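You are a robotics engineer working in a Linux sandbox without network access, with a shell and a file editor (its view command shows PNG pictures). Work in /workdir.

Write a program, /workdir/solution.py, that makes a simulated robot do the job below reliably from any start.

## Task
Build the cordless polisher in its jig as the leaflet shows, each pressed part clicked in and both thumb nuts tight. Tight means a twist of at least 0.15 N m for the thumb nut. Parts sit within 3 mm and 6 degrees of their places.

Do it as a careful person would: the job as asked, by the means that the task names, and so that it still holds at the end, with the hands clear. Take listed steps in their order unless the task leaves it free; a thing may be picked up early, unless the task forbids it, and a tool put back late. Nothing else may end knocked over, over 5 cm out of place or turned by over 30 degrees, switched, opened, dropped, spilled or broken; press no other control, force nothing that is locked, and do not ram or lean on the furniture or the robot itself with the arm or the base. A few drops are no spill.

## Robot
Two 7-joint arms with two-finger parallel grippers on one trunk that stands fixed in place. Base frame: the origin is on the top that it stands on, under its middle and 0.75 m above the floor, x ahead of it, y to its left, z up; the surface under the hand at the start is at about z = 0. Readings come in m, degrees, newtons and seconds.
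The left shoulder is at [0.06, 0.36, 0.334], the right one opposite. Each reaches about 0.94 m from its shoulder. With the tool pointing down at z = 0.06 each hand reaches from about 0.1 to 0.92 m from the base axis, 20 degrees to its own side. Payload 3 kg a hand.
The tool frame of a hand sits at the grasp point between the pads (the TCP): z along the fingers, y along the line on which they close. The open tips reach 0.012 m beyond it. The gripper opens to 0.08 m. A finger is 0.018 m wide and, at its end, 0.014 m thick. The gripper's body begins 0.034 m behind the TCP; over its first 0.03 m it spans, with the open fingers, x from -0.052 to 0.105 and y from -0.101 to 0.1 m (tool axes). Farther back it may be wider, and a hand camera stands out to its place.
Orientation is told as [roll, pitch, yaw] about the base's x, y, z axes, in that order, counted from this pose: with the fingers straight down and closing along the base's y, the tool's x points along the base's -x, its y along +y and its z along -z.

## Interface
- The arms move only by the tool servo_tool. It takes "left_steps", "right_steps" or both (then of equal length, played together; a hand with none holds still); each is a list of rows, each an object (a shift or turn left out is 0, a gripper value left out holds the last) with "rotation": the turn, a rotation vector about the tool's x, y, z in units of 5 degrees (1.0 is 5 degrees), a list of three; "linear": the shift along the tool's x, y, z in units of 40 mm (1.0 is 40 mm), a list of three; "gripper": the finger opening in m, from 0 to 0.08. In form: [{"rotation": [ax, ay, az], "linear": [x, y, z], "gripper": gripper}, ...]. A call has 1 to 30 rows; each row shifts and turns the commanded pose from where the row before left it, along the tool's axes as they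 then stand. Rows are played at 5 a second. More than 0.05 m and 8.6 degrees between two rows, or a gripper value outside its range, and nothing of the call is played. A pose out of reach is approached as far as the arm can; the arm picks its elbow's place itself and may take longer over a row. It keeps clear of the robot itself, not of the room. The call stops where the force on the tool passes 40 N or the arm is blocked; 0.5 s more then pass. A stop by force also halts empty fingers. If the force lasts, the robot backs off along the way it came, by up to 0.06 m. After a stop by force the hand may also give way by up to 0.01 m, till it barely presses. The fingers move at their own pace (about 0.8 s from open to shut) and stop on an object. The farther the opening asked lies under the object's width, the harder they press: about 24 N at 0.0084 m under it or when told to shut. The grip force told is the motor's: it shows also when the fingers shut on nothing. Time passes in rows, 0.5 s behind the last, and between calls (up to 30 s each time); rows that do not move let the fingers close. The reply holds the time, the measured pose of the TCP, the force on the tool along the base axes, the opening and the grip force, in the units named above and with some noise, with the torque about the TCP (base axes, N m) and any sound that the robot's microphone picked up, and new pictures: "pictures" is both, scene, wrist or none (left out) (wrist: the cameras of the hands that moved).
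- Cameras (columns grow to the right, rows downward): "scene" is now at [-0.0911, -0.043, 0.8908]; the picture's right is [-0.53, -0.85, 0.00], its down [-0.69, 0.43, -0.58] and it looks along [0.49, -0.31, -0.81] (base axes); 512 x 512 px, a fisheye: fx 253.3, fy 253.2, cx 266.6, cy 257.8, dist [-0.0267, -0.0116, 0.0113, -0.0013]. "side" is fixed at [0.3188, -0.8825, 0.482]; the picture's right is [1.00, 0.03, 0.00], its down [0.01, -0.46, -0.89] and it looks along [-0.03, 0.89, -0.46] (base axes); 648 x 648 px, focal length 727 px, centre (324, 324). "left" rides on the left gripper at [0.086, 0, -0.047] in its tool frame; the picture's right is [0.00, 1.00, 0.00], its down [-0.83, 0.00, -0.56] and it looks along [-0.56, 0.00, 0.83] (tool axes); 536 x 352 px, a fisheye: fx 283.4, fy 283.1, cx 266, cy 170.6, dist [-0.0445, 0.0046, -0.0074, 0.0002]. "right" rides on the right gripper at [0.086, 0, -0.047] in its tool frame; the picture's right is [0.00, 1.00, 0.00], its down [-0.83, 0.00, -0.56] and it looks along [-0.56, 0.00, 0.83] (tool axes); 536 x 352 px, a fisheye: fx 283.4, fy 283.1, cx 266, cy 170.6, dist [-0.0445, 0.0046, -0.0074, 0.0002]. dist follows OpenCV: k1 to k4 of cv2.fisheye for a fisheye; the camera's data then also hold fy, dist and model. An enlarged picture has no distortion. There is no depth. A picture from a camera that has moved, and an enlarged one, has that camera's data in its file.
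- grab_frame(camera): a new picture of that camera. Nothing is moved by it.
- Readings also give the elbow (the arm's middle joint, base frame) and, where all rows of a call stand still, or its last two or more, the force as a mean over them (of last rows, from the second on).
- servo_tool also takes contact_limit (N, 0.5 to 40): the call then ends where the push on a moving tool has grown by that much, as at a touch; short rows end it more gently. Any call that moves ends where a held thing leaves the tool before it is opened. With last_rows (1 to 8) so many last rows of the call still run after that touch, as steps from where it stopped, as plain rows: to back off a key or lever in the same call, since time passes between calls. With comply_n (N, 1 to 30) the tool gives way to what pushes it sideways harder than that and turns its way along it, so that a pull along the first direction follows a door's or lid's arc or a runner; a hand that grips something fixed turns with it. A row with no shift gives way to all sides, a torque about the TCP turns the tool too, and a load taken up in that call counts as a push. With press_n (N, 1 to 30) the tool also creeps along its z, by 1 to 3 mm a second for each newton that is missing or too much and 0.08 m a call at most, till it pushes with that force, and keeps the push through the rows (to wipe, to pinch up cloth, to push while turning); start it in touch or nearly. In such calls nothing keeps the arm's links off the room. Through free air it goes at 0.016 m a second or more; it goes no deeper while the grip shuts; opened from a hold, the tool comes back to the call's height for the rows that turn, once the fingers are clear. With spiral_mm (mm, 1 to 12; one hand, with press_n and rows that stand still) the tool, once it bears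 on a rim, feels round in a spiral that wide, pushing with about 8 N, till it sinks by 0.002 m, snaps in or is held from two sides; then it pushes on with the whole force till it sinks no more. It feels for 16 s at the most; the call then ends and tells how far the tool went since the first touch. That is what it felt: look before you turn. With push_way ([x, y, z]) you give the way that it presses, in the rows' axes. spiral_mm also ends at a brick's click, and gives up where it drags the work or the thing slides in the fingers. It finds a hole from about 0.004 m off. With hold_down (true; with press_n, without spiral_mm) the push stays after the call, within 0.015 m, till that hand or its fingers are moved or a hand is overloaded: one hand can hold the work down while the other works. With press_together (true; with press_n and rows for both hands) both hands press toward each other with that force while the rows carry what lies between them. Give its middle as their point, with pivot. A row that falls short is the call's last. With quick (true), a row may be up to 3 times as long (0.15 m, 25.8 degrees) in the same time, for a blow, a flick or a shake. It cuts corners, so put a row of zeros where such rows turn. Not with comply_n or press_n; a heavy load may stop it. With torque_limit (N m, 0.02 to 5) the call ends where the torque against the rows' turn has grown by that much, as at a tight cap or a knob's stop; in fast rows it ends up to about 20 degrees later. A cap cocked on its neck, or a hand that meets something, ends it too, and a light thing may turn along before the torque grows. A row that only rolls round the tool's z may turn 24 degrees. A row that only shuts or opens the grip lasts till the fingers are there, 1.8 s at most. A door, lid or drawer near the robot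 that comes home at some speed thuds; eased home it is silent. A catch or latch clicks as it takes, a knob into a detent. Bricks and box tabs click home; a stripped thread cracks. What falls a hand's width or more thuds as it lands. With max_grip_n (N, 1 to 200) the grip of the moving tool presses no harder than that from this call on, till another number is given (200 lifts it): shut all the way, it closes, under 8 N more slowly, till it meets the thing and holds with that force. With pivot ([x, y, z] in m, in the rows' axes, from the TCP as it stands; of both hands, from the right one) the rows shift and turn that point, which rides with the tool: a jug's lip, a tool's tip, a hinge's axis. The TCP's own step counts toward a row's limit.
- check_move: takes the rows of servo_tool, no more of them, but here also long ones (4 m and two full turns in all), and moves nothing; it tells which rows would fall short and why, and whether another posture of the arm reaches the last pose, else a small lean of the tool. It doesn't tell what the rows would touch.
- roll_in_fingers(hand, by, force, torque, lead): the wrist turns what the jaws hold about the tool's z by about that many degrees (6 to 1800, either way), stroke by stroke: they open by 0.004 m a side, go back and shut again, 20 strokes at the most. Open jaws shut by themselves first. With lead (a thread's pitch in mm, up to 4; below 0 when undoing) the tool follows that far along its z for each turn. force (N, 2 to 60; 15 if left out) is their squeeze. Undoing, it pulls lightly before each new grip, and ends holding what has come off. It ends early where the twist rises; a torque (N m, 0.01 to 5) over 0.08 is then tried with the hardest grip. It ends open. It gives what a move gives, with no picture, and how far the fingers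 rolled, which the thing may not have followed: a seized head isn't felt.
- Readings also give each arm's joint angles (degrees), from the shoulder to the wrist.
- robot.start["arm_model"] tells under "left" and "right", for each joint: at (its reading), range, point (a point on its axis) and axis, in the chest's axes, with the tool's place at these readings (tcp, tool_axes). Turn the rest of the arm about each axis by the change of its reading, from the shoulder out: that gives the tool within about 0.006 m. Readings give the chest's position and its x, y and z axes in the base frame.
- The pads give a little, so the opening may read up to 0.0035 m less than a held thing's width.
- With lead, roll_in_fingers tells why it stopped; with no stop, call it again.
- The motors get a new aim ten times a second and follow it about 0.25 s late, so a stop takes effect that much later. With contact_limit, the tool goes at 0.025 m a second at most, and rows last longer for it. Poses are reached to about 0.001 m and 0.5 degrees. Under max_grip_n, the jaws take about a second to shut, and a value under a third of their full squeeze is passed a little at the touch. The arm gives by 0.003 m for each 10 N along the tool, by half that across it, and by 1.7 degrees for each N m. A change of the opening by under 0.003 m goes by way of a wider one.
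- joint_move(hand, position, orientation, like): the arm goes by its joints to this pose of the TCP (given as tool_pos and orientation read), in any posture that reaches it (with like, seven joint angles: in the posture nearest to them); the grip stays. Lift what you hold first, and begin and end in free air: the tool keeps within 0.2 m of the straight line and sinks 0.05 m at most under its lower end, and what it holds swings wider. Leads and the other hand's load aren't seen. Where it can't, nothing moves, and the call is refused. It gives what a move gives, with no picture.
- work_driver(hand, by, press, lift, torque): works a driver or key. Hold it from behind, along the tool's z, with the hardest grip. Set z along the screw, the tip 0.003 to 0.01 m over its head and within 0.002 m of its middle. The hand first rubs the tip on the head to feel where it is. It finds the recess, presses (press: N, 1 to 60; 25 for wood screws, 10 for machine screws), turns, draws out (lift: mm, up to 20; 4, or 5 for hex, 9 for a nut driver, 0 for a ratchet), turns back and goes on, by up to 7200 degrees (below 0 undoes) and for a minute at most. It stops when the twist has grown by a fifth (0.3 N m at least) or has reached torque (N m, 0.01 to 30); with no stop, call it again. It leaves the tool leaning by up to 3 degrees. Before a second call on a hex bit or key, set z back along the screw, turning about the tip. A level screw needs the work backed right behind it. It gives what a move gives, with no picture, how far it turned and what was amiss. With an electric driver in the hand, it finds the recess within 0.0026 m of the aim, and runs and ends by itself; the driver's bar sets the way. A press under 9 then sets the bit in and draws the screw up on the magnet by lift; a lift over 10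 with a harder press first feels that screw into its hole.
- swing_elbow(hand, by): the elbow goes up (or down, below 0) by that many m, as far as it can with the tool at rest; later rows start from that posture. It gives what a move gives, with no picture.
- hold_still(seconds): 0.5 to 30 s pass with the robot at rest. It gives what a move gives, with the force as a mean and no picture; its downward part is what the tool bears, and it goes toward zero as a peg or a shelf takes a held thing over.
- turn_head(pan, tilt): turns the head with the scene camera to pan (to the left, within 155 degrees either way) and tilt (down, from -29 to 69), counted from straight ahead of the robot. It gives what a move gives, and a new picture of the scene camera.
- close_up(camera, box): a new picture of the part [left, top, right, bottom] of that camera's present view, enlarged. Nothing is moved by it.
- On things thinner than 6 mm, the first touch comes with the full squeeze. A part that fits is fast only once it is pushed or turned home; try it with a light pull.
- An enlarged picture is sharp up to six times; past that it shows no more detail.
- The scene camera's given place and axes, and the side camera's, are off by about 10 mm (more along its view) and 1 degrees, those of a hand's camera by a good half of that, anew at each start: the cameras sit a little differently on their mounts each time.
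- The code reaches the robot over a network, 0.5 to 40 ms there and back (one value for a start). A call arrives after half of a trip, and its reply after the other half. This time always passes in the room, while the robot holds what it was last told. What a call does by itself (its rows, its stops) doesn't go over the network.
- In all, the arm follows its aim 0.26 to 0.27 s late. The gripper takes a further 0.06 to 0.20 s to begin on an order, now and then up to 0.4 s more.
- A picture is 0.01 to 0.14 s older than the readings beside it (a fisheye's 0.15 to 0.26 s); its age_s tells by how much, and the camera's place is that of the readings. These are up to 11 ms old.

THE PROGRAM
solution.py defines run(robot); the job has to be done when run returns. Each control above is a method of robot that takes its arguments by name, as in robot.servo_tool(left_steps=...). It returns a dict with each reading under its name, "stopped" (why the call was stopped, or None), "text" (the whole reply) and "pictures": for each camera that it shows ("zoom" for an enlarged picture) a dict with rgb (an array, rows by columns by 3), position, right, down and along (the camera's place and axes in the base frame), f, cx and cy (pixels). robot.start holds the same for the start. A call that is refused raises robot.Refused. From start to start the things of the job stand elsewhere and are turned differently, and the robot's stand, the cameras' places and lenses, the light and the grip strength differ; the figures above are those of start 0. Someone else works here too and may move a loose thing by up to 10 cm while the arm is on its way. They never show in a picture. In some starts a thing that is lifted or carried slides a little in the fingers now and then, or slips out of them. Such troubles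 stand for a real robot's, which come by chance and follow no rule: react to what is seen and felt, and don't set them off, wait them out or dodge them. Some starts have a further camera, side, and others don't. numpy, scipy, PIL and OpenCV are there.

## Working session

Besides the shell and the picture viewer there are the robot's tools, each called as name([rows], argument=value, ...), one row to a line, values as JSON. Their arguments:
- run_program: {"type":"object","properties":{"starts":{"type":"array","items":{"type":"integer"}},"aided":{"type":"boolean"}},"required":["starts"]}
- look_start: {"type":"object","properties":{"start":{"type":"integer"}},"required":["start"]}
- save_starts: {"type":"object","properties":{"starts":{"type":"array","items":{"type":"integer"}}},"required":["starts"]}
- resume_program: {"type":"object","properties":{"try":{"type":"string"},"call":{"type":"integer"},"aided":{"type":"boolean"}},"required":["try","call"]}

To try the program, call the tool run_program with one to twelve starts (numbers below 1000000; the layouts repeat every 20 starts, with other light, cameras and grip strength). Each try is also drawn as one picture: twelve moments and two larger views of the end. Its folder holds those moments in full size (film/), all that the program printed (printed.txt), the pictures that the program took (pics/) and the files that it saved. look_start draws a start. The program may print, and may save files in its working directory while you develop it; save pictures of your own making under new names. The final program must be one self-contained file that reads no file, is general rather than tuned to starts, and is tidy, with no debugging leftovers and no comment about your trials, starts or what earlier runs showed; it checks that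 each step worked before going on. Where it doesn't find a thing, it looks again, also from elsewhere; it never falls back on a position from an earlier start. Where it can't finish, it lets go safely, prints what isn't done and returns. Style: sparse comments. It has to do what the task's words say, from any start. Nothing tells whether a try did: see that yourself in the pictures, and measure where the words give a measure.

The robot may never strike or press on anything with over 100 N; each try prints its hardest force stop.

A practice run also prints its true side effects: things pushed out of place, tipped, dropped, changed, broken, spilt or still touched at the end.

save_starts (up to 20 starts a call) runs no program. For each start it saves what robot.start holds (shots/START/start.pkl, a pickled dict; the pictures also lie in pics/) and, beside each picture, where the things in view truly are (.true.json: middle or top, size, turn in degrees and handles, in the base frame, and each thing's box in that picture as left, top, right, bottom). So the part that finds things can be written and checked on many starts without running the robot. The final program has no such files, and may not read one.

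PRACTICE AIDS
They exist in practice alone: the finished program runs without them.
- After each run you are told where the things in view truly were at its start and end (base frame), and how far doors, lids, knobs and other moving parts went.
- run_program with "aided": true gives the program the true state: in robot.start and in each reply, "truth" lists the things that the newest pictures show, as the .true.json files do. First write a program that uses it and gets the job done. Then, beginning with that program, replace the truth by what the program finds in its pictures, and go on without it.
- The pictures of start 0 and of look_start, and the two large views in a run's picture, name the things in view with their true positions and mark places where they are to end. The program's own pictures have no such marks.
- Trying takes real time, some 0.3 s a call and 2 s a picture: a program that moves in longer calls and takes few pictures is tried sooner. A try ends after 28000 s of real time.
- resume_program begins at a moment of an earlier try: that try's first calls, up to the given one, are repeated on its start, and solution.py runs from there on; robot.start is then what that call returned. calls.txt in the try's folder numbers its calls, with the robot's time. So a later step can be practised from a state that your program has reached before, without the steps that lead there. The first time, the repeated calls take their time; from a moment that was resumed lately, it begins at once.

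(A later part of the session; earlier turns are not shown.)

```bash
cd /workdir; wc -l dev/*.py; cat dev/p3_job.py
```

```text
    52 dev/ba.py
    66 dev/base.py
    24 dev/build.py
     8 dev/ed.py
     5 dev/exp.py
    93 dev/head_old.py
    31 dev/kin.py
    74 dev/mech.py
    13 dev/mont.py
    44 dev/opt.py
    70 dev/p0_dev.py
   669 dev/p1_vision.py
   268 dev/p2_arm.py
   954 dev/p3_job.py
  1961 dev/sol.py
    29 dev/stats.py
    42 dev/tv.py
  4403 total


# ---------------------------------------------------------------- the job

@dataclass(eq=False)
class Step:
    """Heights are those of the part's underside above the mat, except `tip`, which counts from that underside."""
    name: str
    kind: str
    u: float          # place along the housing
    seat: float
    entry: float      # where it would stand on the rim of its seat, or on its pin
    width: float      # between the fingers
    tip: float        # fingertips when it is held
    clicks: bool = False
    pin: Shape = None
    turns: tuple = (0, 180)   # hand's yaw against the housing when it is put in
    offset: float = 0.0       # grip along the part
    leans: tuple = (0, -8, -16)

    @property
    def height(self):
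        return SHAPES[self.kind].height


STEPS = [
    Step('ball bearing', 'bearing', SPINDLE_U, 4, 10, 26, 6, turns=(90, 270)),
    Step('geared spindle', 'spindle', SPINDLE_U, 4.3, 15, 8, 34, True),
    Step('spindle bush', 'bush', SPINDLE_U, 20.3, 62.3, 18, 3, pin=SPINDLE_PIN),
    Step('motor', 'motor', POCKETS['motor'][0], 4, 11, 28, 7, turns=(0,), offset=-11, leans=(-16, -8)),
    Step('switch', 'switch', POCKETS['switch'][0], 4, 11, 24, 11, True),
    Step('speed control', 'speed', POCKETS['speed'][0], 4, 11, 36, 12, True),
    Step('battery pack', 'battery', POCKETS['battery'][0], 4, 11, 38, 11),
    Step('top shell', 'lid', 0, RIM_Z, 41, 56, 9, leans=(0,)),
    Step('first thumb nut', 'nut', STUD_US[0], LID_Z, 47, 19.5, 3, pin=STUD_PIN, leans=(0,)),
    Step('second thumb nut', 'nut', STUD_US[1], LID_Z, 47, 19.5, 3, pin=STUD_PIN, leans=(0,)),
    Step('power button', 'button', POCKETS['switch'][0], 38.2, 47, 17, 3, True, STEM_PIN),
    Step('speed wheel', 'wheel', POCKETS['speed'][0], 38.7, 47, 16, 3, True, STEM_PIN),
    Step('balance ring', 'ring', SPINDLE_U, LID_Z, 62.3, 32, 3, pin=SPINDLE_PIN),
    Step('backing plate', 'plate', SPINDLE_U, 50, 62.3, 50, 8, True, SPINDLE_PIN),
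    Step('polishing pad', 'pad', SPINDLE_U, 71, 77, 56, 8, True, PLATE_PIN),
]
JIG = np.vstack([HOUSING.lines[:, :3], fill(264, 46, FLOOR_Z, step=5)] + [circle(3, 47, u) for u in STUD_US]
                + [fill(164, 10, 12, step=4) + [0, v, 0] for v in (-34, 34)]
                + [fill(11, 34, 12, u, 4) for u in (-143.5, 143.5)])
HOVER, MAT_EDGE = 85.0, 112.0
POSSIBLE, LIKELY, CLEAR, SURE = 0.5, 0.58, 0.72, 0.85  # merits of a sighting


def bulk(kind):
    """Points on the upper side of a part."""
    shape = SHAPES[kind]
    points = np.vstack([shape.face, *shape.solids] + [rim[::3, :3] for rim in shape.rims])
    return np.vstack([points, fill(274, 56, 24, step=5)]) if kind == 'lid' else points


def aligned(kind, T, like):
    """The same pose of a part, counted with the heading nearest to that of `like`."""
    period = SHAPES[kind].period
    return flat(T[:3, 3], heading(like) + (wrap(heading(T) - heading(like), period) if period else 0))


def alike(kind, a, b):
    return np.linalg.norm((a - b)[:3, 3]) < 4 and abs(wrap(heading(aligned(kind, a, b)) - heading(b))) < 5


def near(a, b):
    return np.hypot(*(a - b)[:2, 3]) < 12


def tumbled(kind, T):
    return kind != 'lid' and tilt(T) > 30


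def askew(kind, pitch):
    """How far from upright a part is when it is pitched by this angle."""
    return abs(wrap(pitch, 180 if SHAPES[kind].reversible else 360))


def levelled(step, T):
    """The upright pose that has the gripped stretch of a leaning part in the same place."""
    waist = (step.tip + 3) * UP
    return flat(apply(T, waist) - waist, heading(T))


class Missed(Trouble):
    pass


class Lost(Trouble):
    pass


class Job:
    def __init__(self, robot):
        self.link = Link(robot)
        self.arms = [Arm(self.link, hand) for hand in ('left', 'right')]
        self.arm = self.housing = None
        self.sightings = {kind: [] for kind in SHAPES}
        self.homes = {}       # where the parts lay at first
        self.fixtures = []
        self.done = []
        self.held = None      # pose of the part in the hand
        self.lost = None      # where the part in work is to be looked for
        self.stuck = None     # a step whose part could not be pressed home
        self.failed = []      # grasps that came to nothing
        self.setbacks = 0

    @property
    def mat(self):
        return self.housing[2, 3]

    def seat(self, step):
        return self.housing @ flat([step.u, 0, step.seat])

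    # -------------------------------------------------------- getting about

    def use(self, arm):
        if arm is not self.arm:
            if self.arm:
                self.arm.withdraw(320)
                self.arm.park()
            self.arm = arm
            arm.come(330)
        elif abs(arm.reading('joint angles')[[2, 4]]).max() > 25 and self.held is None:
            arm.withdraw(200)

    def arms_for(self, place):
        return sorted(self.arms, key=lambda arm: -np.linalg.norm(place[:2] - arm.foot) - 150 * (arm is self.arm))

    def safe_height(self, *goals):
        tallest = max([62] + [step.seat + step.height for step in self.done])
        below = [hang(T) for T in (self.arm.tool, *goals)] + ([] if self.held is None else [np.linalg.norm(self.held[:3, 3])])
        return (6 if self.housing is None else self.mat) + tallest + 12 + max(below)

    def way_to(self, goal):
        z, here = self.safe_height(goal), self.arm.tool
        way = [at_height(here, z)] * int(here[2, 3] < z - 3) + [at_height(goal, z)] * int(goal[2, 3] < z - 3)
        return way + [goal]

    def obstacles(self, but=None):
        points = [apply(self.housing, JIG)] + [apply(holder, circle(12, 10)) for holder in self.fixtures]
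        points += [apply(self.seat(step), bulk(step.kind)) for step in self.done]
        points += [apply(T, bulk(kind)) for kind in SHAPES for T in self.wanted(kind) if but is None or not near(T, but)]
        return np.vstack(points)

    def outreach(self, tool):
        """How far the hand's body stands out beyond the housing's axis, away from the robot."""
        body = apply(tool, [[105, 0, -40], [0, 101, -40], [0, -101, -40]])[:, 0].max()
        return max(body, apply(tool, [0, 0, -200])[0] + 30) - self.housing[0, 3]

    def beyond(self, edge):
        """Stands in for whatever is on the bench past the mat."""
        return apply(self.housing, fill(1200, 120, 95, step=12) - [0, (edge + 60) * np.sign(self.housing[1, 0]), 0])

    def carry(self, step, goal):
        """Takes the held part to a pose of the hand, clear of all things but no higher than need be."""
        arm, load = self.arm, apply(self.held, np.vstack([bulk(step.kind), np.zeros(3)]))
        points = np.vstack([self.obstacles(), self.beyond(max(MAT_EDGE, self.outreach(arm.tool) + 10))])

        def lowest(T):
            about, heights = around(T, points), self.mat + 14 + max(hang(T), hang(T, load)) + np.arange(0, 190, 3)
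            return heights[bisect(heights[:-1], 9, key=lambda z: room_for(at_height(T, z), arm.gap + 1, about, load))]

        def route(v):
            ends = [arm.tool, at_height(goal, arm.tool[2, 3])]
            across = self.housing[:3, 1]
            lane = [moved(T, across * (v - across @ (T - self.housing)[:3, 3])) for T in ends if v is not None]
            path = arm.path(lane + ends[1:], 20)
            heights = [lowest(T) for T in path]
            heights[-1] = max(heights[-1], goal[2, 3])
            return [at_height(T, max(heights[max(i - 1, 0):i + 2])) for i, T in enumerate(path)] + [goal]

        def exposure(way):
            places = np.array([T[:3, 3] for T in [arm.tool] + way])
            return np.linalg.norm(np.diff(places, axis=0), axis=1) @ (places[1:, 2] - self.mat - load[:, 2].max()) ** 2

        def passable(way):
            return all(arm.reaches([moved(T, [-6, 0, 0]) for T in way[first:-1:2]] + [goal]) for first in (1, 2))
        direct = route(None)
        lanes = [] if step.kind == 'lid' or self.setbacks > 1 else [route(v) for v in range(-80, 81, 20)]
        way = next(way for way in sorted(lanes + [direct], key=exposure) if way is direct or passable(way))
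        log('   carry', np.array([T[2, 3] - self.mat - load[:, 2].max() for T in way]).round().astype(int).tolist(), 'x', np.array([T[0, 3] for T in way])[[0, len(way) // 2, -1]].round(), '%.2f' % (exposure(way) / exposure(direct)))  #DEV
        arm.rise(way[0][2, 3], gently=15)
        arm.move(*way[1:], step=24, rest=1)

    # -------------------------------------------------------- finding things

    def begin(self):
        for arm in self.arms:
            arm.rise(420)
        self.arms[1].park()
        guess = self.first_glance()
        for arm in self.arms:
            self.use(arm)
            self.measure_housing(guess if self.housing is None else self.housing)
            for u in (70, 190, 300):
                for kind, merit, T in self.survey(u, 0, [kind for kind in SHAPES if not self.sure_of(kind)]):
                    self.remember(kind, merit, T)
        self.homes = {kind: self.wanted(kind) for kind in SHAPES}
        self.fixtures = self.wanted('spindle')  # its holder
        for kind, known in self.sightings.items():
            del known[len(self.homes[kind]):]

    def first_glance(self):
        for pan, tilt in ((0, 67), (-30, 60), (30, 60), (0, 50)):
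            guess = spot_housing(View(self.link('turn_head', pan=pan, tilt=tilt)['pictures']['scene']))
            if guess is not None:
                return guess
        raise Trouble('the lower shell was not found')

    def visit(self, way):
        """Follows a way with the open hand, if the arm can."""
        if not self.arm.reaches(way):
            return False
        try:
            self.arm.move(*way, opening=80, rest=2)
        except Trouble as trouble:
            log('TROUBLE visit', trouble)  #DEV
            self.arm.withdraw(200)
            return False
        return True

    def view_of(self, target, radius, yaw, lean=0):
        """Takes the hand's camera to face a place. Gives its picture, or None if the arm does not get there."""
        axes = hand_pose(target, yaw, lean)[:3, :3]
        goal = pose(target - axes @ (CAMERA_AT + 185 * CAMERA_AXES[:, 2]), axes)
        if self.housing is not None:
            goal[0, 3] = max(goal[0, 3], self.housing[0, 3] - 80) - max(0, self.outreach(goal) - MAT_EDGE - 45)
        inward = np.r_[self.arm.foot - target[:2], 0] / np.linalg.norm(self.arm.foot - target[:2])
        if any(self.visit(self.way_to(moved(goal, pull * inward))) for pull in (0, 45, 90)):
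            return self.arm.look(target, radius)

    def measure_housing(self, guess):
        arm, views, poses = self.arm, [], []
        stations = [(60, -90, 0), (65, 0, -20), (-60, 0, 15), (-60, 90, 0)]
        for u, turn, lean in stations + [(0, turn + 20, lean) for _, turn, lean in stations]:
            line = self.arm.outward(guess)
            tag('cal')  #DEV
            view = self.view_of(apply(line, [u, 0, 12]), 78, heading(line) + turn * arm.side, lean)
            T, support = find_housing(view, guess) if view else (None, 0)
            if support < 0.4:
                continue
            log('cal view', desc(T), round(support, 2))  #DEV
            views.append((view, support))
            poses.append(T)
            guess = T
            if len(views) >= 4:
                arm.mount, housing, supports = calibrate([v for v, _ in views], poses, None if self.housing is None else self.mat)
                log('CAL', arm.hand, arm.mount, desc(housing), np.array(supports))  #DEV
                kept = [together / alone for together, (_, alone) in zip(supports, views)]
                if min(kept) > 0.8:
                    break
                del views[np.argmin(kept)], poses[np.argmin(kept)]
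        else:
            raise Trouble(f'the {arm.hand} camera could not measure the lower shell')
        views = [view for view, _ in views]
        if self.housing is None:
            arm.mount, housing, _ = calibrate(views, poses, self.feel_mat(housing))
            log('CAL', arm.hand, arm.mount, desc(housing), np.array(_))  #DEV
        self.housing = housing
        beside = np.vstack([fill(200, 6, 0, step=4) + [0, v, 0] for v in (-50, 50)])
        arm.white = np.median(np.vstack([view.colours(apply(housing, beside)) for view in views]), 0)

    def feel_mat(self, housing):
        """The mat's height, from a touch on a stud."""
        arm, top = self.arm, apply(housing, [STUD_US[0], 0, STUD_Z + TIP])
        arm.move(*self.way_to(hand_pose(top + 8 * UP, heading(arm.outward(housing)))), step=25, opening=0)
        touched = arm.descend(top[2] - 4, 4, 1)
        off = arm.tool[2, 3] - top[2]
        log('   floor', touched, '%.2f' % (housing[2, 3] + off), arm.reading('force'))  #DEV
        arm.rise(self.safe_height())
        arm.grip(80)
        return housing[2, 3] + off * (touched and abs(off) < 3)

    def measure_studs(self):
        """Sets the housing's pose by its two studs."""
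        found = []
        for u in STUD_US:
            foot = self.housing @ flat([u, 0, 0])
            goal = hand_pose(foot[:3, 3] + (45 + HOVER) * UP, heading(self.arm.outward(self.housing)))
            self.arm.move(*self.way_to(goal), rest=2)
            found.append(self.find_pin(STUD_PIN, foot, 42))
        if all(T is not None for T in found):
            first, second = (T[:3, 3] for T in found)
            way = (first - second) / np.linalg.norm(first - second)
            self.housing = flat((first + second - sum(STUD_US) * way) / 2, np.degrees(np.arctan2(way[1], way[0])))
            log('   studs', desc(self.housing), '%.1f' % np.linalg.norm(first - second))  #DEV

    def find_pin(self, shape, foot, height):
        tag('pin', height, foot)  #DEV
        T, support = fit([self.arm.look(foot[:3, 3] + height * UP, 25)], shape, foot, [2, 2, 0, 0, 0, 0])
        log('   pin', round(support, 2), (T - foot)[:2, 3], T[:2, 3])  #DEV
        return T if support > 0.55 else None

    def survey(self, u, v, kinds):
        """Looks out along the mat from a place given against the housing. Gives (kind, merit, pose) of what it sees."""
        line = self.arm.outward(self.housing)
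        way = self.way_to(hand_pose(apply(line, [u, v, 185]), heading(line)))
        if not kinds or not self.visit(way):
            return []
        tag('survey')  #DEV
        view = self.arm.look_around()
        origin = view.camera[:3, 3]
        middle = np.r_[origin[:2] + line[:2, 0] * 0.55 * origin[2], self.mat]
        return [(kind, merit, T) for kind in kinds for merit, T in find(view, kind, middle, 0.7 * origin[2])
                if -175 < T[0, 3] - self.housing[0, 3] < MAT_EDGE + 10]
< truncated lines 327-676 >
...])
            return support * min(1, Match(view, shape, T, 0.5).seen / in_view), np.linalg.inv(view.tool) @ T
        in_view = Match(view, shape, view.tool @ self.held, 0.5).seen
        support, held = seen(0, 0, 0)
        log('   hold', round(support, 2), (held - self.held)[:3, 3], DEV.truth(step, view.tool @ self.held))  #DEV
        if support < 0.7:
            slid = max((seen(drop, pitch, 3) for drop in (0, 3, 6, 9) for pitch in (0, -12, 12)), key=lambda s: s[0])
            log('   hold alt', round(slid[0], 2), (slid[1] - self.held)[:3, 3], '%.1f' % tilt(slid[1] @ np.linalg.inv(self.held)))  #DEV
            if slid[0] > support + 0.2:
                support, held = slid
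        shift, pitch = (held - self.held)[:3, 3] * [1, 0, 1], tilt(held @ np.linalg.inv(self.held))
        if support > 0.75 and 2 < pitch < 9 and step.kind not in ('nut', 'lid') and not step.offset:
            self.held = pose(self.held[:3, 3] + shift, held[:3, :3])
        elif self.setbacks < 2 and (support < 0.45 or pitch > 4):
            raise Trouble(f'the {step.name} has turned in the fingers')
        elif support > 0.45 and np.linalg.norm(shift) > 1:
            self.held = moved(self.held, (shift[2] + 0.6 * shift[0]) * UP if shift[2] > 1.5 else trust * shift)

    def aim(self, step):
        """Looks where exactly the part has to go."""
        arm, seat = self.arm, self.seat(step)
        if step.kind == 'lid':
            self.measure_studs()
            return self.seat(step)
        over = self.grasp(step, seat, heading(seat) + self.placing_turn(step), 0)
        arm.move(*self.way_to(at_height(over, self.mat + step.entry + HOVER + step.tip)), rest=2,
                 opening=60 if self.held is None else None)
        if step.pin:
            T = self.find_pin(step.pin, at_height(seat, self.mat), step.entry - 5)
            return seat if T is None else at_height(T, seat[2, 3])
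        tag('seat', step.kind, self.housing)  #DEV
        T, support = fit([arm.look(seat[:3, 3], 55)], HOUSING, self.housing, [1, 1, 0, 0, 0, 0.1], (1.5, 1.2, 0.8, 0.5, 0.5))
        log('   housing', round(support, 2), desc(T))  #DEV
        if support > 0.22:
            self.housing = T
        return self.seat(step)

    def holding_at(self, step, seat, height, shift=(0, 0)):
        """The hand's pose with the held part at a height over the mat, in line with its seat."""
        return at_height(seat, self.mat) @ flat([*shift, height]) @ np.linalg.inv(self.held)

    def load_height(self):
        return (self.arm.tool @ self.held)[2, 3] - self.mat

    def lower(self, step, height, limit, pace=1.5):
        """Lowers the held part to a height, fingers permitting. True if it met something on the way."""
        height = max(height, RIM_Z + 0.8 - step.tip)
        return self.arm.descend(self.arm.tool[2, 3] + height - self.load_height(), limit, pace)

    def ease(self, step):
        """Lets a wide part slide in the fingers when its catch snatches it."""
        if step.kind in ('plate', 'pad'):
            self.arm.grip(self.arm.gap - 3.6)
            log('   eased', self.arm.gap, self.arm.reading('gripper_force'))  #DEV

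    def enter(self, step, seat, trust):
        """Starts the held part into its pocket or onto its pin."""
        arm = self.arm
        self.carry(step, self.holding_at(step, seat, step.entry + 13))
        self.check_hold(step, trust)
        self.ease(step)
        ends = apply(self.held, [[u, 0, 0] for u in ((110, -124) if step.kind == 'lid' else (0,))])

        def blocked(limit):
            met = self.lower(step, step.entry - 4, limit)
            log('   entry %.1f' % (self.load_height() - step.entry), limit, met, arm.reading('force'))  #DEV
            return met and self.load_height() > step.entry - 1.5
        # A part that is held off its middle would turn in the fingers if it were pushed or dragged round.
        for shift in ((0, 0), (-1, 0), (1, 0), (0, 0.9), (0, -0.9)) if step.offset else ((0, 0),):
            above = self.holding_at(step, seat, step.entry + 4, shift)
            arm.rise(above[2, 3])
            arm.move(above, step=10)
            arm.settle(above, ends)
            if not blocked(4) or not step.offset and not blocked(8):
                return
        if not step.offset:
            arm.feel_for_hole()
        if self.load_height() > step.entry - 1.8:
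            raise Missed(f'the {step.name} did not go in')

    def push_home(self, step):
        for tries_left in (2, 1, 0):
            self.lower(step, step.seat + 4, 6, 3)
            self.lower(step, step.seat - 2.5, 8)
            log('   seat %.1f' % (self.load_height() - step.seat), self.arm.reading('force'))  #DEV
            if self.load_height() < step.seat + 5 or step.clicks and 'snap' in self.link.events:
                break
            if not tries_left or step.offset:
                raise Missed(f'the {step.name} stuck on its way in')
            self.arm.feel_for_hole()
        if step.clicks and 'snap' not in self.link.events:
            self.lower(step, step.seat - (6 if step.kind in ('plate', 'pad') else 2.5), 16)
            log('   seat harder %.1f' % (self.load_height() - step.seat), self.arm.reading('force'))  #DEV

    def insert(self, step, seat, trust=0.5):
        """Puts the held part in as far as the fingers can take it."""
        self.enter(step, seat, trust)
        if step.kind != 'nut':
            self.push_home(step)

    def release(self, step):
        self.held = None
        self.arm.grip(step.width + 9)
        self.arm.rise(self.mat + step.seat + step.height + TIP + 12, gently=10)

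    def tamp(self, step, limits=(8, 14, 22, 8)):
        """Presses a part home with the fingertips. Gives how high it then stands over its seat."""
        opening = 11 if step.kind in ('bush', 'ring') else 0
        arm, top = self.arm, apply(self.seat(step), [70 * (step.kind == 'lid'), 0, step.height + TIP])
        along = heading(self.housing)
        goal = hand_pose(top + 12 * UP, along + 90 * round((arm.angles(arm.tool)[0] - along) / 90))
        if near(arm.tool, goal) and arm.tool[2, 3] < goal[2, 3] + 10:
            arm.move(goal, opening=opening, rest=3)
        else:
            arm.move(*self.way_to(goal), opening=opening)
        arm.settle(goal, within=0.8)
        for limit in limits:
            if limit == 17: arm.descend(top[2] - 6, 10); log('   pretamp', step.kind)  #DEV
            arm.descend(top[2] - 3.5 - 0.3 * limit, limit)
            if step.kind == 'bearing' and arm.tool[2, 3] > top[2] + 2.5:  # cocked on the rim of its seat
                arm.feel_for_hole()
            proud = arm.tool[2, 3] - top[2]
            log('   tamp', step.kind, limit, '%.1f' % proud, arm.reading('force'))  #DEV
            if proud < 0.8:
                break
        arm.rise(goal[2, 3])
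        return proud

    def looks_placed(self, step):
        arm, seat = self.arm, self.seat(step)
        goal = moved(arm.tool, seat[:3, 3] + (step.height + HOVER) * UP - arm.tool[:3, 3])
        arm.move(*self.way_to(goal), opening=60, rest=2)
        tag('placed', step.kind, seat)  #DEV
        view, shape = self.look_at(step, seat), SHAPES[step.kind]
        T, support = fit([view], shape, seat, [1, 1, 0, 0, 0, 0.5 * bool(shape.period)])
        log('   placed', round(support, 2), (T - seat)[:2, 3], '%.2f' % wrap(heading(T) - heading(seat)), 'app %.2f' % appearance(view, step.kind, T), DEV.truth(step, seat))  #DEV
        return support * appearance(view, step.kind, T) > 0.5 and np.linalg.norm((T - seat)[:3, 3]) < 2.8

    # -------------------------------------------------------- thumb nuts

    def stroke_start(self, step):
        arm = self.arm
        return arm.side * arm.bearing(self.seat(step)[:3, 3]) + (190 if arm.side > 0 else 100)

    def regrip(self, step, stud, yaw, tip, opening):
        """Lets go of the nut, turns back clear of the stems beside it and takes hold again."""
        arm = self.arm
        back = yaw - arm.angles(arm.tool)[0]
        arm.play([{'gripper': (step.width + 6.5) / 1000}, {}] + arm.plumb(arm.tool[2, 3] - self.mat - 62, 10) + roll(-back))
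        goal = hand_pose(np.r_[stud, self.mat + tip + TIP], yaw)
        arm.play(arm.rows([goal]) + [{}, {'gripper': opening / 1000}])

    def screw(self, step, stud):
        """Runs down and tightens the nut that the fingers hold on its stud."""
        arm, start = self.arm, self.stroke_start(step)
        self.held = None
        arm.play([{}] * 4, press_n=4, comply_n=2)
        for torque in (0.22, 0.22, 0.18):
            for stroke in range(10):
                if stroke:
                    self.regrip(step, stud, start, 42, step.width - 5)
                stopped = arm.play(roll(280, 0.8 if stroke else 1.2), torque_limit=0.1)
                log('   stroke', stroke, stopped, arm.tool[:3, 3], round(arm.angles(arm.tool)[0]), 'gap %.1f' % arm.gap, arm.reading('gripper_force'))  #DEV
                if not arm.holds(step.width):
                    raise Trouble(f'the {step.name} is not between the fingers')
                if stopped:
                    break
            self.regrip(step, stud, heading(self.arm.outward(self.housing)) + 30, 39.5, 0)
            reply = self.link('roll_in_fingers', hand=arm.hand, by=120, force=24, torque=torque, lead=1.0)
            log('   roll', [l for l in reply['text'].splitlines() if 'rolled' in l or 'stopped' in l])  #DEV
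            if 'rose to the torque' in reply['text']:
                return
            self.regrip(step, stud, start, 42, step.width - 5)
        raise Trouble(f'the {step.name} did not get tight')

    def take_on_stud(self, step, T):
        goal = hand_pose(T[:3, 3] + (step.tip + 2 + TIP) * UP, self.stroke_start(step))
        self.arm.move(*self.way_to(moved(goal, 15 * UP)), opening=step.width + 7)
        self.arm.settle(moved(goal, 15 * UP))
        self.arm.descend(goal[2, 3], 5, 4)
        self.arm.grip(step.width - 5)

    # -------------------------------------------------------- the steps

    def secure(self, always=False):
        """Presses every stack of clicked parts again for as long as one of them is heard to pop loose."""
        stacks = [[step for step in self.done if step.u == u and step.clicks] for u in (SPINDLE_U, 0, -27)]
        for _ in range(4):
            if not self.link.noticed('pop') and not always:
                return
            always = False
            for stack in filter(None, stacks):
                if stack[-1].kind != 'plate' and self.tamp(stack[-1], (17, 22)) > 2.5:
                    raise Trouble(f'the {stack[-1].name} stands too high')
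        raise Trouble('a pressed part keeps coming loose')

    def on_seat(self, step, T):
        seat = self.seat(step)
        turned = abs(wrap(heading(aligned(step.kind, T, seat)) - heading(seat)))
        level = tilt(T) < (16 if step.kind == 'bearing' else 10)
        return np.hypot(*(T - seat)[:2, 3]) < 3 and level and turned < 4 and T[2, 3] < self.mat + step.entry - 0.5

    def is_home(self, step, proud):
        """Whether a part that was let go at this height over its seat is home. In doubt it is pressed and felt."""
        clicked = not step.clicks or 'snap' in self.link.events
        if step.kind == 'plate':  # fingertips on top of it can jam it, so it is only ever pushed by its rim
            return proud < (2.5 if clicked else 1.2) and (self.looks_placed(step) or self.setbacks > 0)
        return clicked and proud < 1.2 and self.looks_placed(step) or abs(self.tamp(step)) < 2

    def build(self, step):
        T = self.locate(step)
        self.use(self.arms_for(T[:3, 3])[0])
        jammed = step is self.stuck and (T - self.seat(step))[2, 3] > 1.2
        if not self.on_seat(step, T) or jammed and step.kind not in ('bearing', 'nut', 'plate'):
            seat = self.aim(step)
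            self.pick(step)
            try:
                self.insert(step, seat)
            except Missed:
                log('   MISSED')  #DEV
                self.arm.rise(self.safe_height(), gently=30)
                seat = self.aim(step)
                self.insert(step, seat, trust=1)
        elif step.kind == 'plate':
            seat = T
            self.pick(step)
            self.ease(step)
            self.push_home(step)
        else:
            seat = T
            self.forget(T)
            if step.kind == 'nut':
                self.take_on_stud(step, T)
        self.lost, proud = seat[:3, 3], np.inf
        if step.kind == 'nut':
            self.screw(step, seat[:2, 3])
            proud = 0
        elif self.held is not None:
            proud = self.load_height() - step.seat
        if proud < np.inf:
            self.release(step)
        if not self.is_home(step, proud):
            self.stuck = step
            raise Trouble(f'the {step.name} is not in its place')
        self.lost = None
        self.done.append(step)

    def recover(self, step):
        """Frees the hand; a part that it still holds is set down. Notes where the part is to be looked for."""
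        arm = self.arm
        if self.held is not None:
            try:
                if arm.gap > 3 and arm.reading('gripper_force') > 3 and not self.link.events & {'left the tool', 'snap'}:
                    self.set_down(step)
            except Trouble as trouble:
                print(f'{step.name}: {trouble}')
            self.held, self.lost = None, (arm.tool @ self.held)[:3, 3]
        if arm.gap > 2:
            arm.grip(max(arm.gap + 6, step.width + 9))
        arm.rise(self.safe_height(), gently=20)

    def run(self):
        if not DEV.restore(self):  #DEV
          self.begin()
        for step in STEPS:
            if step in self.done: continue  #DEV
            DEV.save(self, step)  #DEV
            self.setbacks = 0
            while step not in self.done:
                try:
                    self.build(step)
                except Trouble as trouble:
                    print(f'{step.name}: {trouble}')
                    log('TROUBLE', trouble)  #DEV
                    self.recover(step)
                    self.setbacks += 5 if isinstance(trouble, Lost) else 1
                    if self.setbacks > 9:
                        raise
            self.secure(always=step is STEPS[-1])
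            DEV.after(self, step)  #DEV


def roll(angle, lead=0.0):
    """Rows that turn the tool clockwise about its own axis while it advances by `lead`."""
    count = int(np.ceil(abs(angle) / 23.9))
    return [{'rotation': [0, 0, angle / count / 5], 'linear': [0, 0, lead / count / 40]} for _ in range(count)]


def run(robot):
    job = Job(robot)
    try:
        job.run()
    except Exception as trouble:
        log(__import__('traceback').format_exc())  #DEV
        print('Stopped:', trouble)
        print('Not done:', ', '.join(step.name for step in STEPS if step not in job.done))
    if job.arm:
        job.arm.rise(250)
```

```bash
cd /workdir; cat /tmp/x5.py; cat dev/exp.py; cat dev/build.py
```

```text
def things():
    th = DEV.things
    while isinstance(th, dict): th = th.get('things') or next(iter(th.values()), None)
    return th or []
def zs(job, names=('switch', 'button')):
    job.link('grab_frame', camera='scene')
    return {t['name'][-7:]: (np.array(t['centre']) * 1000).round(1).tolist() + [t.get('tilt')] for t in things() if any(n in t['name'] for n in names)}
def creep(job, total, d=0.5, until=None, label=''):
    arm = job.arm; out = []
    for i in range(int(abs(total) / d)):
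        job.link.events.clear()
        arm.play(arm.plumb(np.sign(total) * d, 1) + [{}] * 4)
        out.append(f"{arm.tool[2, 3] - job.mat:.1f}{arm.reading('force')}{sorted(job.link.events) or ''}")
        if until and until in job.link.events or abs(arm.reading('force')[2]) > 12: break
    log('CREEP', label, '\n      ' + '\n      '.join(out))
def start(robot):
    job = Job(robot); DEV.restore(job); return job
def over(job, step, seat, h=4):
    above = job.holding_at(step, seat, step.entry + h); arm = job.arm
    arm.rise(above[2, 3]); arm.move(above, step=10); arm.settle(above, apply(job.held, [[0, 0, 0]]))
def heard(job):
    e = sorted(job.link.events); job.link.events.clear(); return e
def fetch(job, step):
    T = job.locate(step); job.use(job.arms_for(T[:3, 3])[0])
    seat = job.aim(step); job.pick(step)
    job.carry(step, job.holding_at(step, seat, step.entry + 13)); job.check_hold(step)
    return seat
def let_fall(job, step, seat, depth, names):
    arm = job.arm
    over(job, step, seat, 3); heard(job)
    met = job.lower(step, step.entry - depth, 4, 1); log('ENTRY %.1f' % (job.load_height() - step.entry), met, arm.reading('force'), heard(job))
    tool = at_height(arm.tool, arm.tool[2, 3] + step.seat - job.load_height()); held = job.held; job.held = None
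    arm.grip(step.width + 9); log('OPEN', heard(job), zs(job, names))
    arm.rise(job.mat + step.entry + step.height + TIP + 4, gently=10)
    return tool, held
def press_top(job, step, seat, limit, opening, height, names):
    arm = job.arm; top = at_height(seat, job.mat + step.seat + height + TIP)[:3, 3]
    goal = hand_pose(top + 12 * UP, arm.angles(arm.tool)[0])
    arm.move(goal, opening=opening, rest=3); arm.settle(goal, within=0.5); heard(job)
    met = arm.descend(top[2] - 6, limit); log('PRESS', limit, met, '%.1f' % (arm.tool[2, 3] - top[2]), arm.reading('force'), heard(job))
    arm.rise(goal[2, 3] + 6, gently=5); log('UP', heard(job), zs(job, names))
def pull_off(job, step, tool, held, names):
    arm = job.arm; above = moved(tool, 22 * UP)
    arm.move(above, opening=step.width + 9, rest=3); arm.settle(above); arm.descend(tool[2, 3], 5, 4)
    arm.grip(0); job.held = held; log('REGRIP', arm.gap, heard(job))
    for i in range(5):
        arm.play(arm.plumb(-(step.entry - step.seat + 9) / 5, 1.5) + [{}] * 2); log('LIFT %.1f' % (job.load_height() - step.seat), arm.reading('force'), heard(job), zs(job, names) if i in (0, 4) else '')
TRUE=dict(bearing=[(307,155)],spindle=[(232,155)],bush=[(227,215)],motor=[(227,280)],ring=[(227,355)],speed=[(307,215)],switch=[(307,270)],battery=[(302,355)],wheel=[(209,60)],button=[(209,-120)],nut=[(227,-210),(227,-265)],plate=[(230,-345)],pad=[(230,-430)],lid=[(316,-327)])
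def blind(robot):
    import os, re
    job = Job(robot); job.n = int(re.search(r'start(\d+)', os.getcwd())[1])
    for arm in job.arms: arm.rise(420)
    job.arms[0].park(); job.housing = flat([272, -30, 6], 90)
    for k, ps in TRUE.items():
        job.sightings[k] = [(0.95, flat([*p, job.mat], 90)) for p in ps]
    job.homes = {kind: job.wanted(kind) for kind in SHAPES}; job.fixtures = job.wanted('spindle')
    def inspect(self, step, T):
        self.link('grab_frame', camera=self.arm.hand)
        t = min([t for t in things() if t['name'] in step.name], key=lambda t: np.linalg.norm(np.array(t['centre'][:2]) * 1000 - T[:2, 3]))
        at = np.array(t['centre'][:2]) * 1000
        if np.linalg.norm(at - T[:2, 3]) < 3: return T
        self.sightings[step.kind].insert(0, (1, flat([*at, self.mat], t['yaw'] + 180))); self.lost = None
    Job.inspect = inspect; Job.aim = lambda self, step: self.seat(step); Job.check_hold = lambda *a: None; Job.looks_placed = lambda *a: True
    job.use(job.arms[1])
    return job
def do(job, i):
    log('==', STEPS[i].name, DEV.count); job.build(STEPS[i]); job.secure()
_pick = Job.pick
def pick(self, step):
    for _ in range(3):
        try: return _pick(self, step)
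        except Trouble as t:
            if not hasattr(self, 'n'): raise
            log('repick', t); self.held = None; self.arm.grip(80); self.arm.rise(200, gently=20); self.link('grab_frame', camera=self.arm.hand)
            t = [t for t in things() if t['name'] in step.name][0]; self.failed.clear()
            self.sightings[step.kind] = [(1, flat([*np.array(t['centre'][:2]) * 1000, self.mat], t['yaw'] + 180))]; self.lost = None
Job.pick = pick
def thread(job, step, seat, names):
    arm = job.arm
    for shift in ((0, 0), (0.5, 0), (-0.5, 0), (0, 0.5), (0, -0.5)):
        above = job.holding_at(step, seat, step.entry + 4, shift)
        arm.move(above, step=10); arm.settle(above, apply(job.held, [[0, 0, 0]]))
        met = job.lower(step, step.entry - (0.2 if step.kind == 'pad' else 1.8), 5, 1); e = heard(job)
        log('ENTRY %.1f' % (job.load_height() - step.entry), met, e)
        if 'pop' not in e or step.kind == 'pad': break
        arm.rise(above[2, 3]); arm.move(above @ flat([0, 7.6 if step.kind == 'plate' else 5.8, 0])); job.lower(step, step.entry - 4, 6); log('RECLICK', heard(job)); arm.rise(above[2, 3])
    job.held = None; arm.grip(step.width + 9); arm.rise(job.mat + step.entry + step.height + TIP + 4, gently=10); log('OPEN', heard(job), zs(job, names))
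def tap(job, step, seat, e):
    arm = job.arm; top = at_height(seat, job.mat + step.seat + SHAPES[step.kind].face[0, 2] + TIP)[:3, 3]
    goal = hand_pose(top + 14 * UP, arm.angles(arm.tool)[0]) @ flat([e and e + 9, 0, 0])
    arm.move(goal, opening=0, rest=5); arm.settle(goal, within=0.5); arm.descend(top[2] + 3.2, 4); out = []
    for i in range(20):
        arm.play(arm.plumb(0.3, 1)); e_ = heard(job); out.append(f"{arm.tool[2, 3] - top[2]:.1f}/{arm.reading('force')[2]}{e_ or ''}")
        if 'snap' in e_ or arm.reading('force')[2] > 8: break
    arm.rise(goal[2, 3]); log('TAP', step.kind, e, *out[-4:], 'up', heard(job))
def run(robot):
    job = blind(robot); v = job.n
    do(job, 0); do(job, 1); do(job, 4)
    for step, e in ((STEPS[10], [0, 4][v // 6]), (STEPS[13], [6, 10, 14, 18][v % 4]), (STEPS[14], [0, 8, 16][v % 3])):
        seat = fetch(job, step); thread(job, step, seat, (step.kind,)); tap(job, step, seat, e); job.done.append(step)
"""exp.py file : dev build with run() replaced by the file's"""
import sys,subprocess
subprocess.run([sys.executable,'/workdir/dev/build.py','dev']+sys.argv[2:])
s=open('/workdir/solution.py').read()+open(sys.argv[1]).read()
compile(s,'x','exec'); open('/workdir/solution.py','w').write(s)
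"""build.py dev|final [run_dir step_index]"""
import sys,re,pickle,base64,json
D='/workdir/dev/'
src=''.join(open(D+f).read() for f in ('p1_vision.py','p2_arm.py','p3_job.py'))
if sys.argv[1]=='final':
    src=''.join(l for l in src.splitlines(True) if '#DEV' not in l).replace('          self.begin()','        self.begin()')
else:
    src+=open(D+'p0_dev.py').read()
    if len(sys.argv)>2:
        run=sys.argv[2]; S=[]
        with open(run+'/states.pkl','rb') as f:
            while True:
                try: S.append(pickle.load(f))
                except EOFError: break
        call,s=[x for x in S if x[1]['done']==int(sys.argv[3])][0]
        import glob
        st=run.split('_start')[1].strip('/'); first=sorted(glob.glob(f'/workdir/runs/*_start{st}/pics/000_left.json'))[-1]
        s['lenses']=[json.load(open(first.replace('left',h))) for h in ('left','right')]
        src+=f'DEV.state = {base64.b64encode(pickle.dumps(s))!r}\n'
        src=src.replace("link.robot.start['pictures'][hand]","None")
        print('resume at call',call)
open('/workdir/solution.py','w').write(src)
open('/workdir/dev/sol.py','w').write(src)
compile(src,'solution.py','exec')
```

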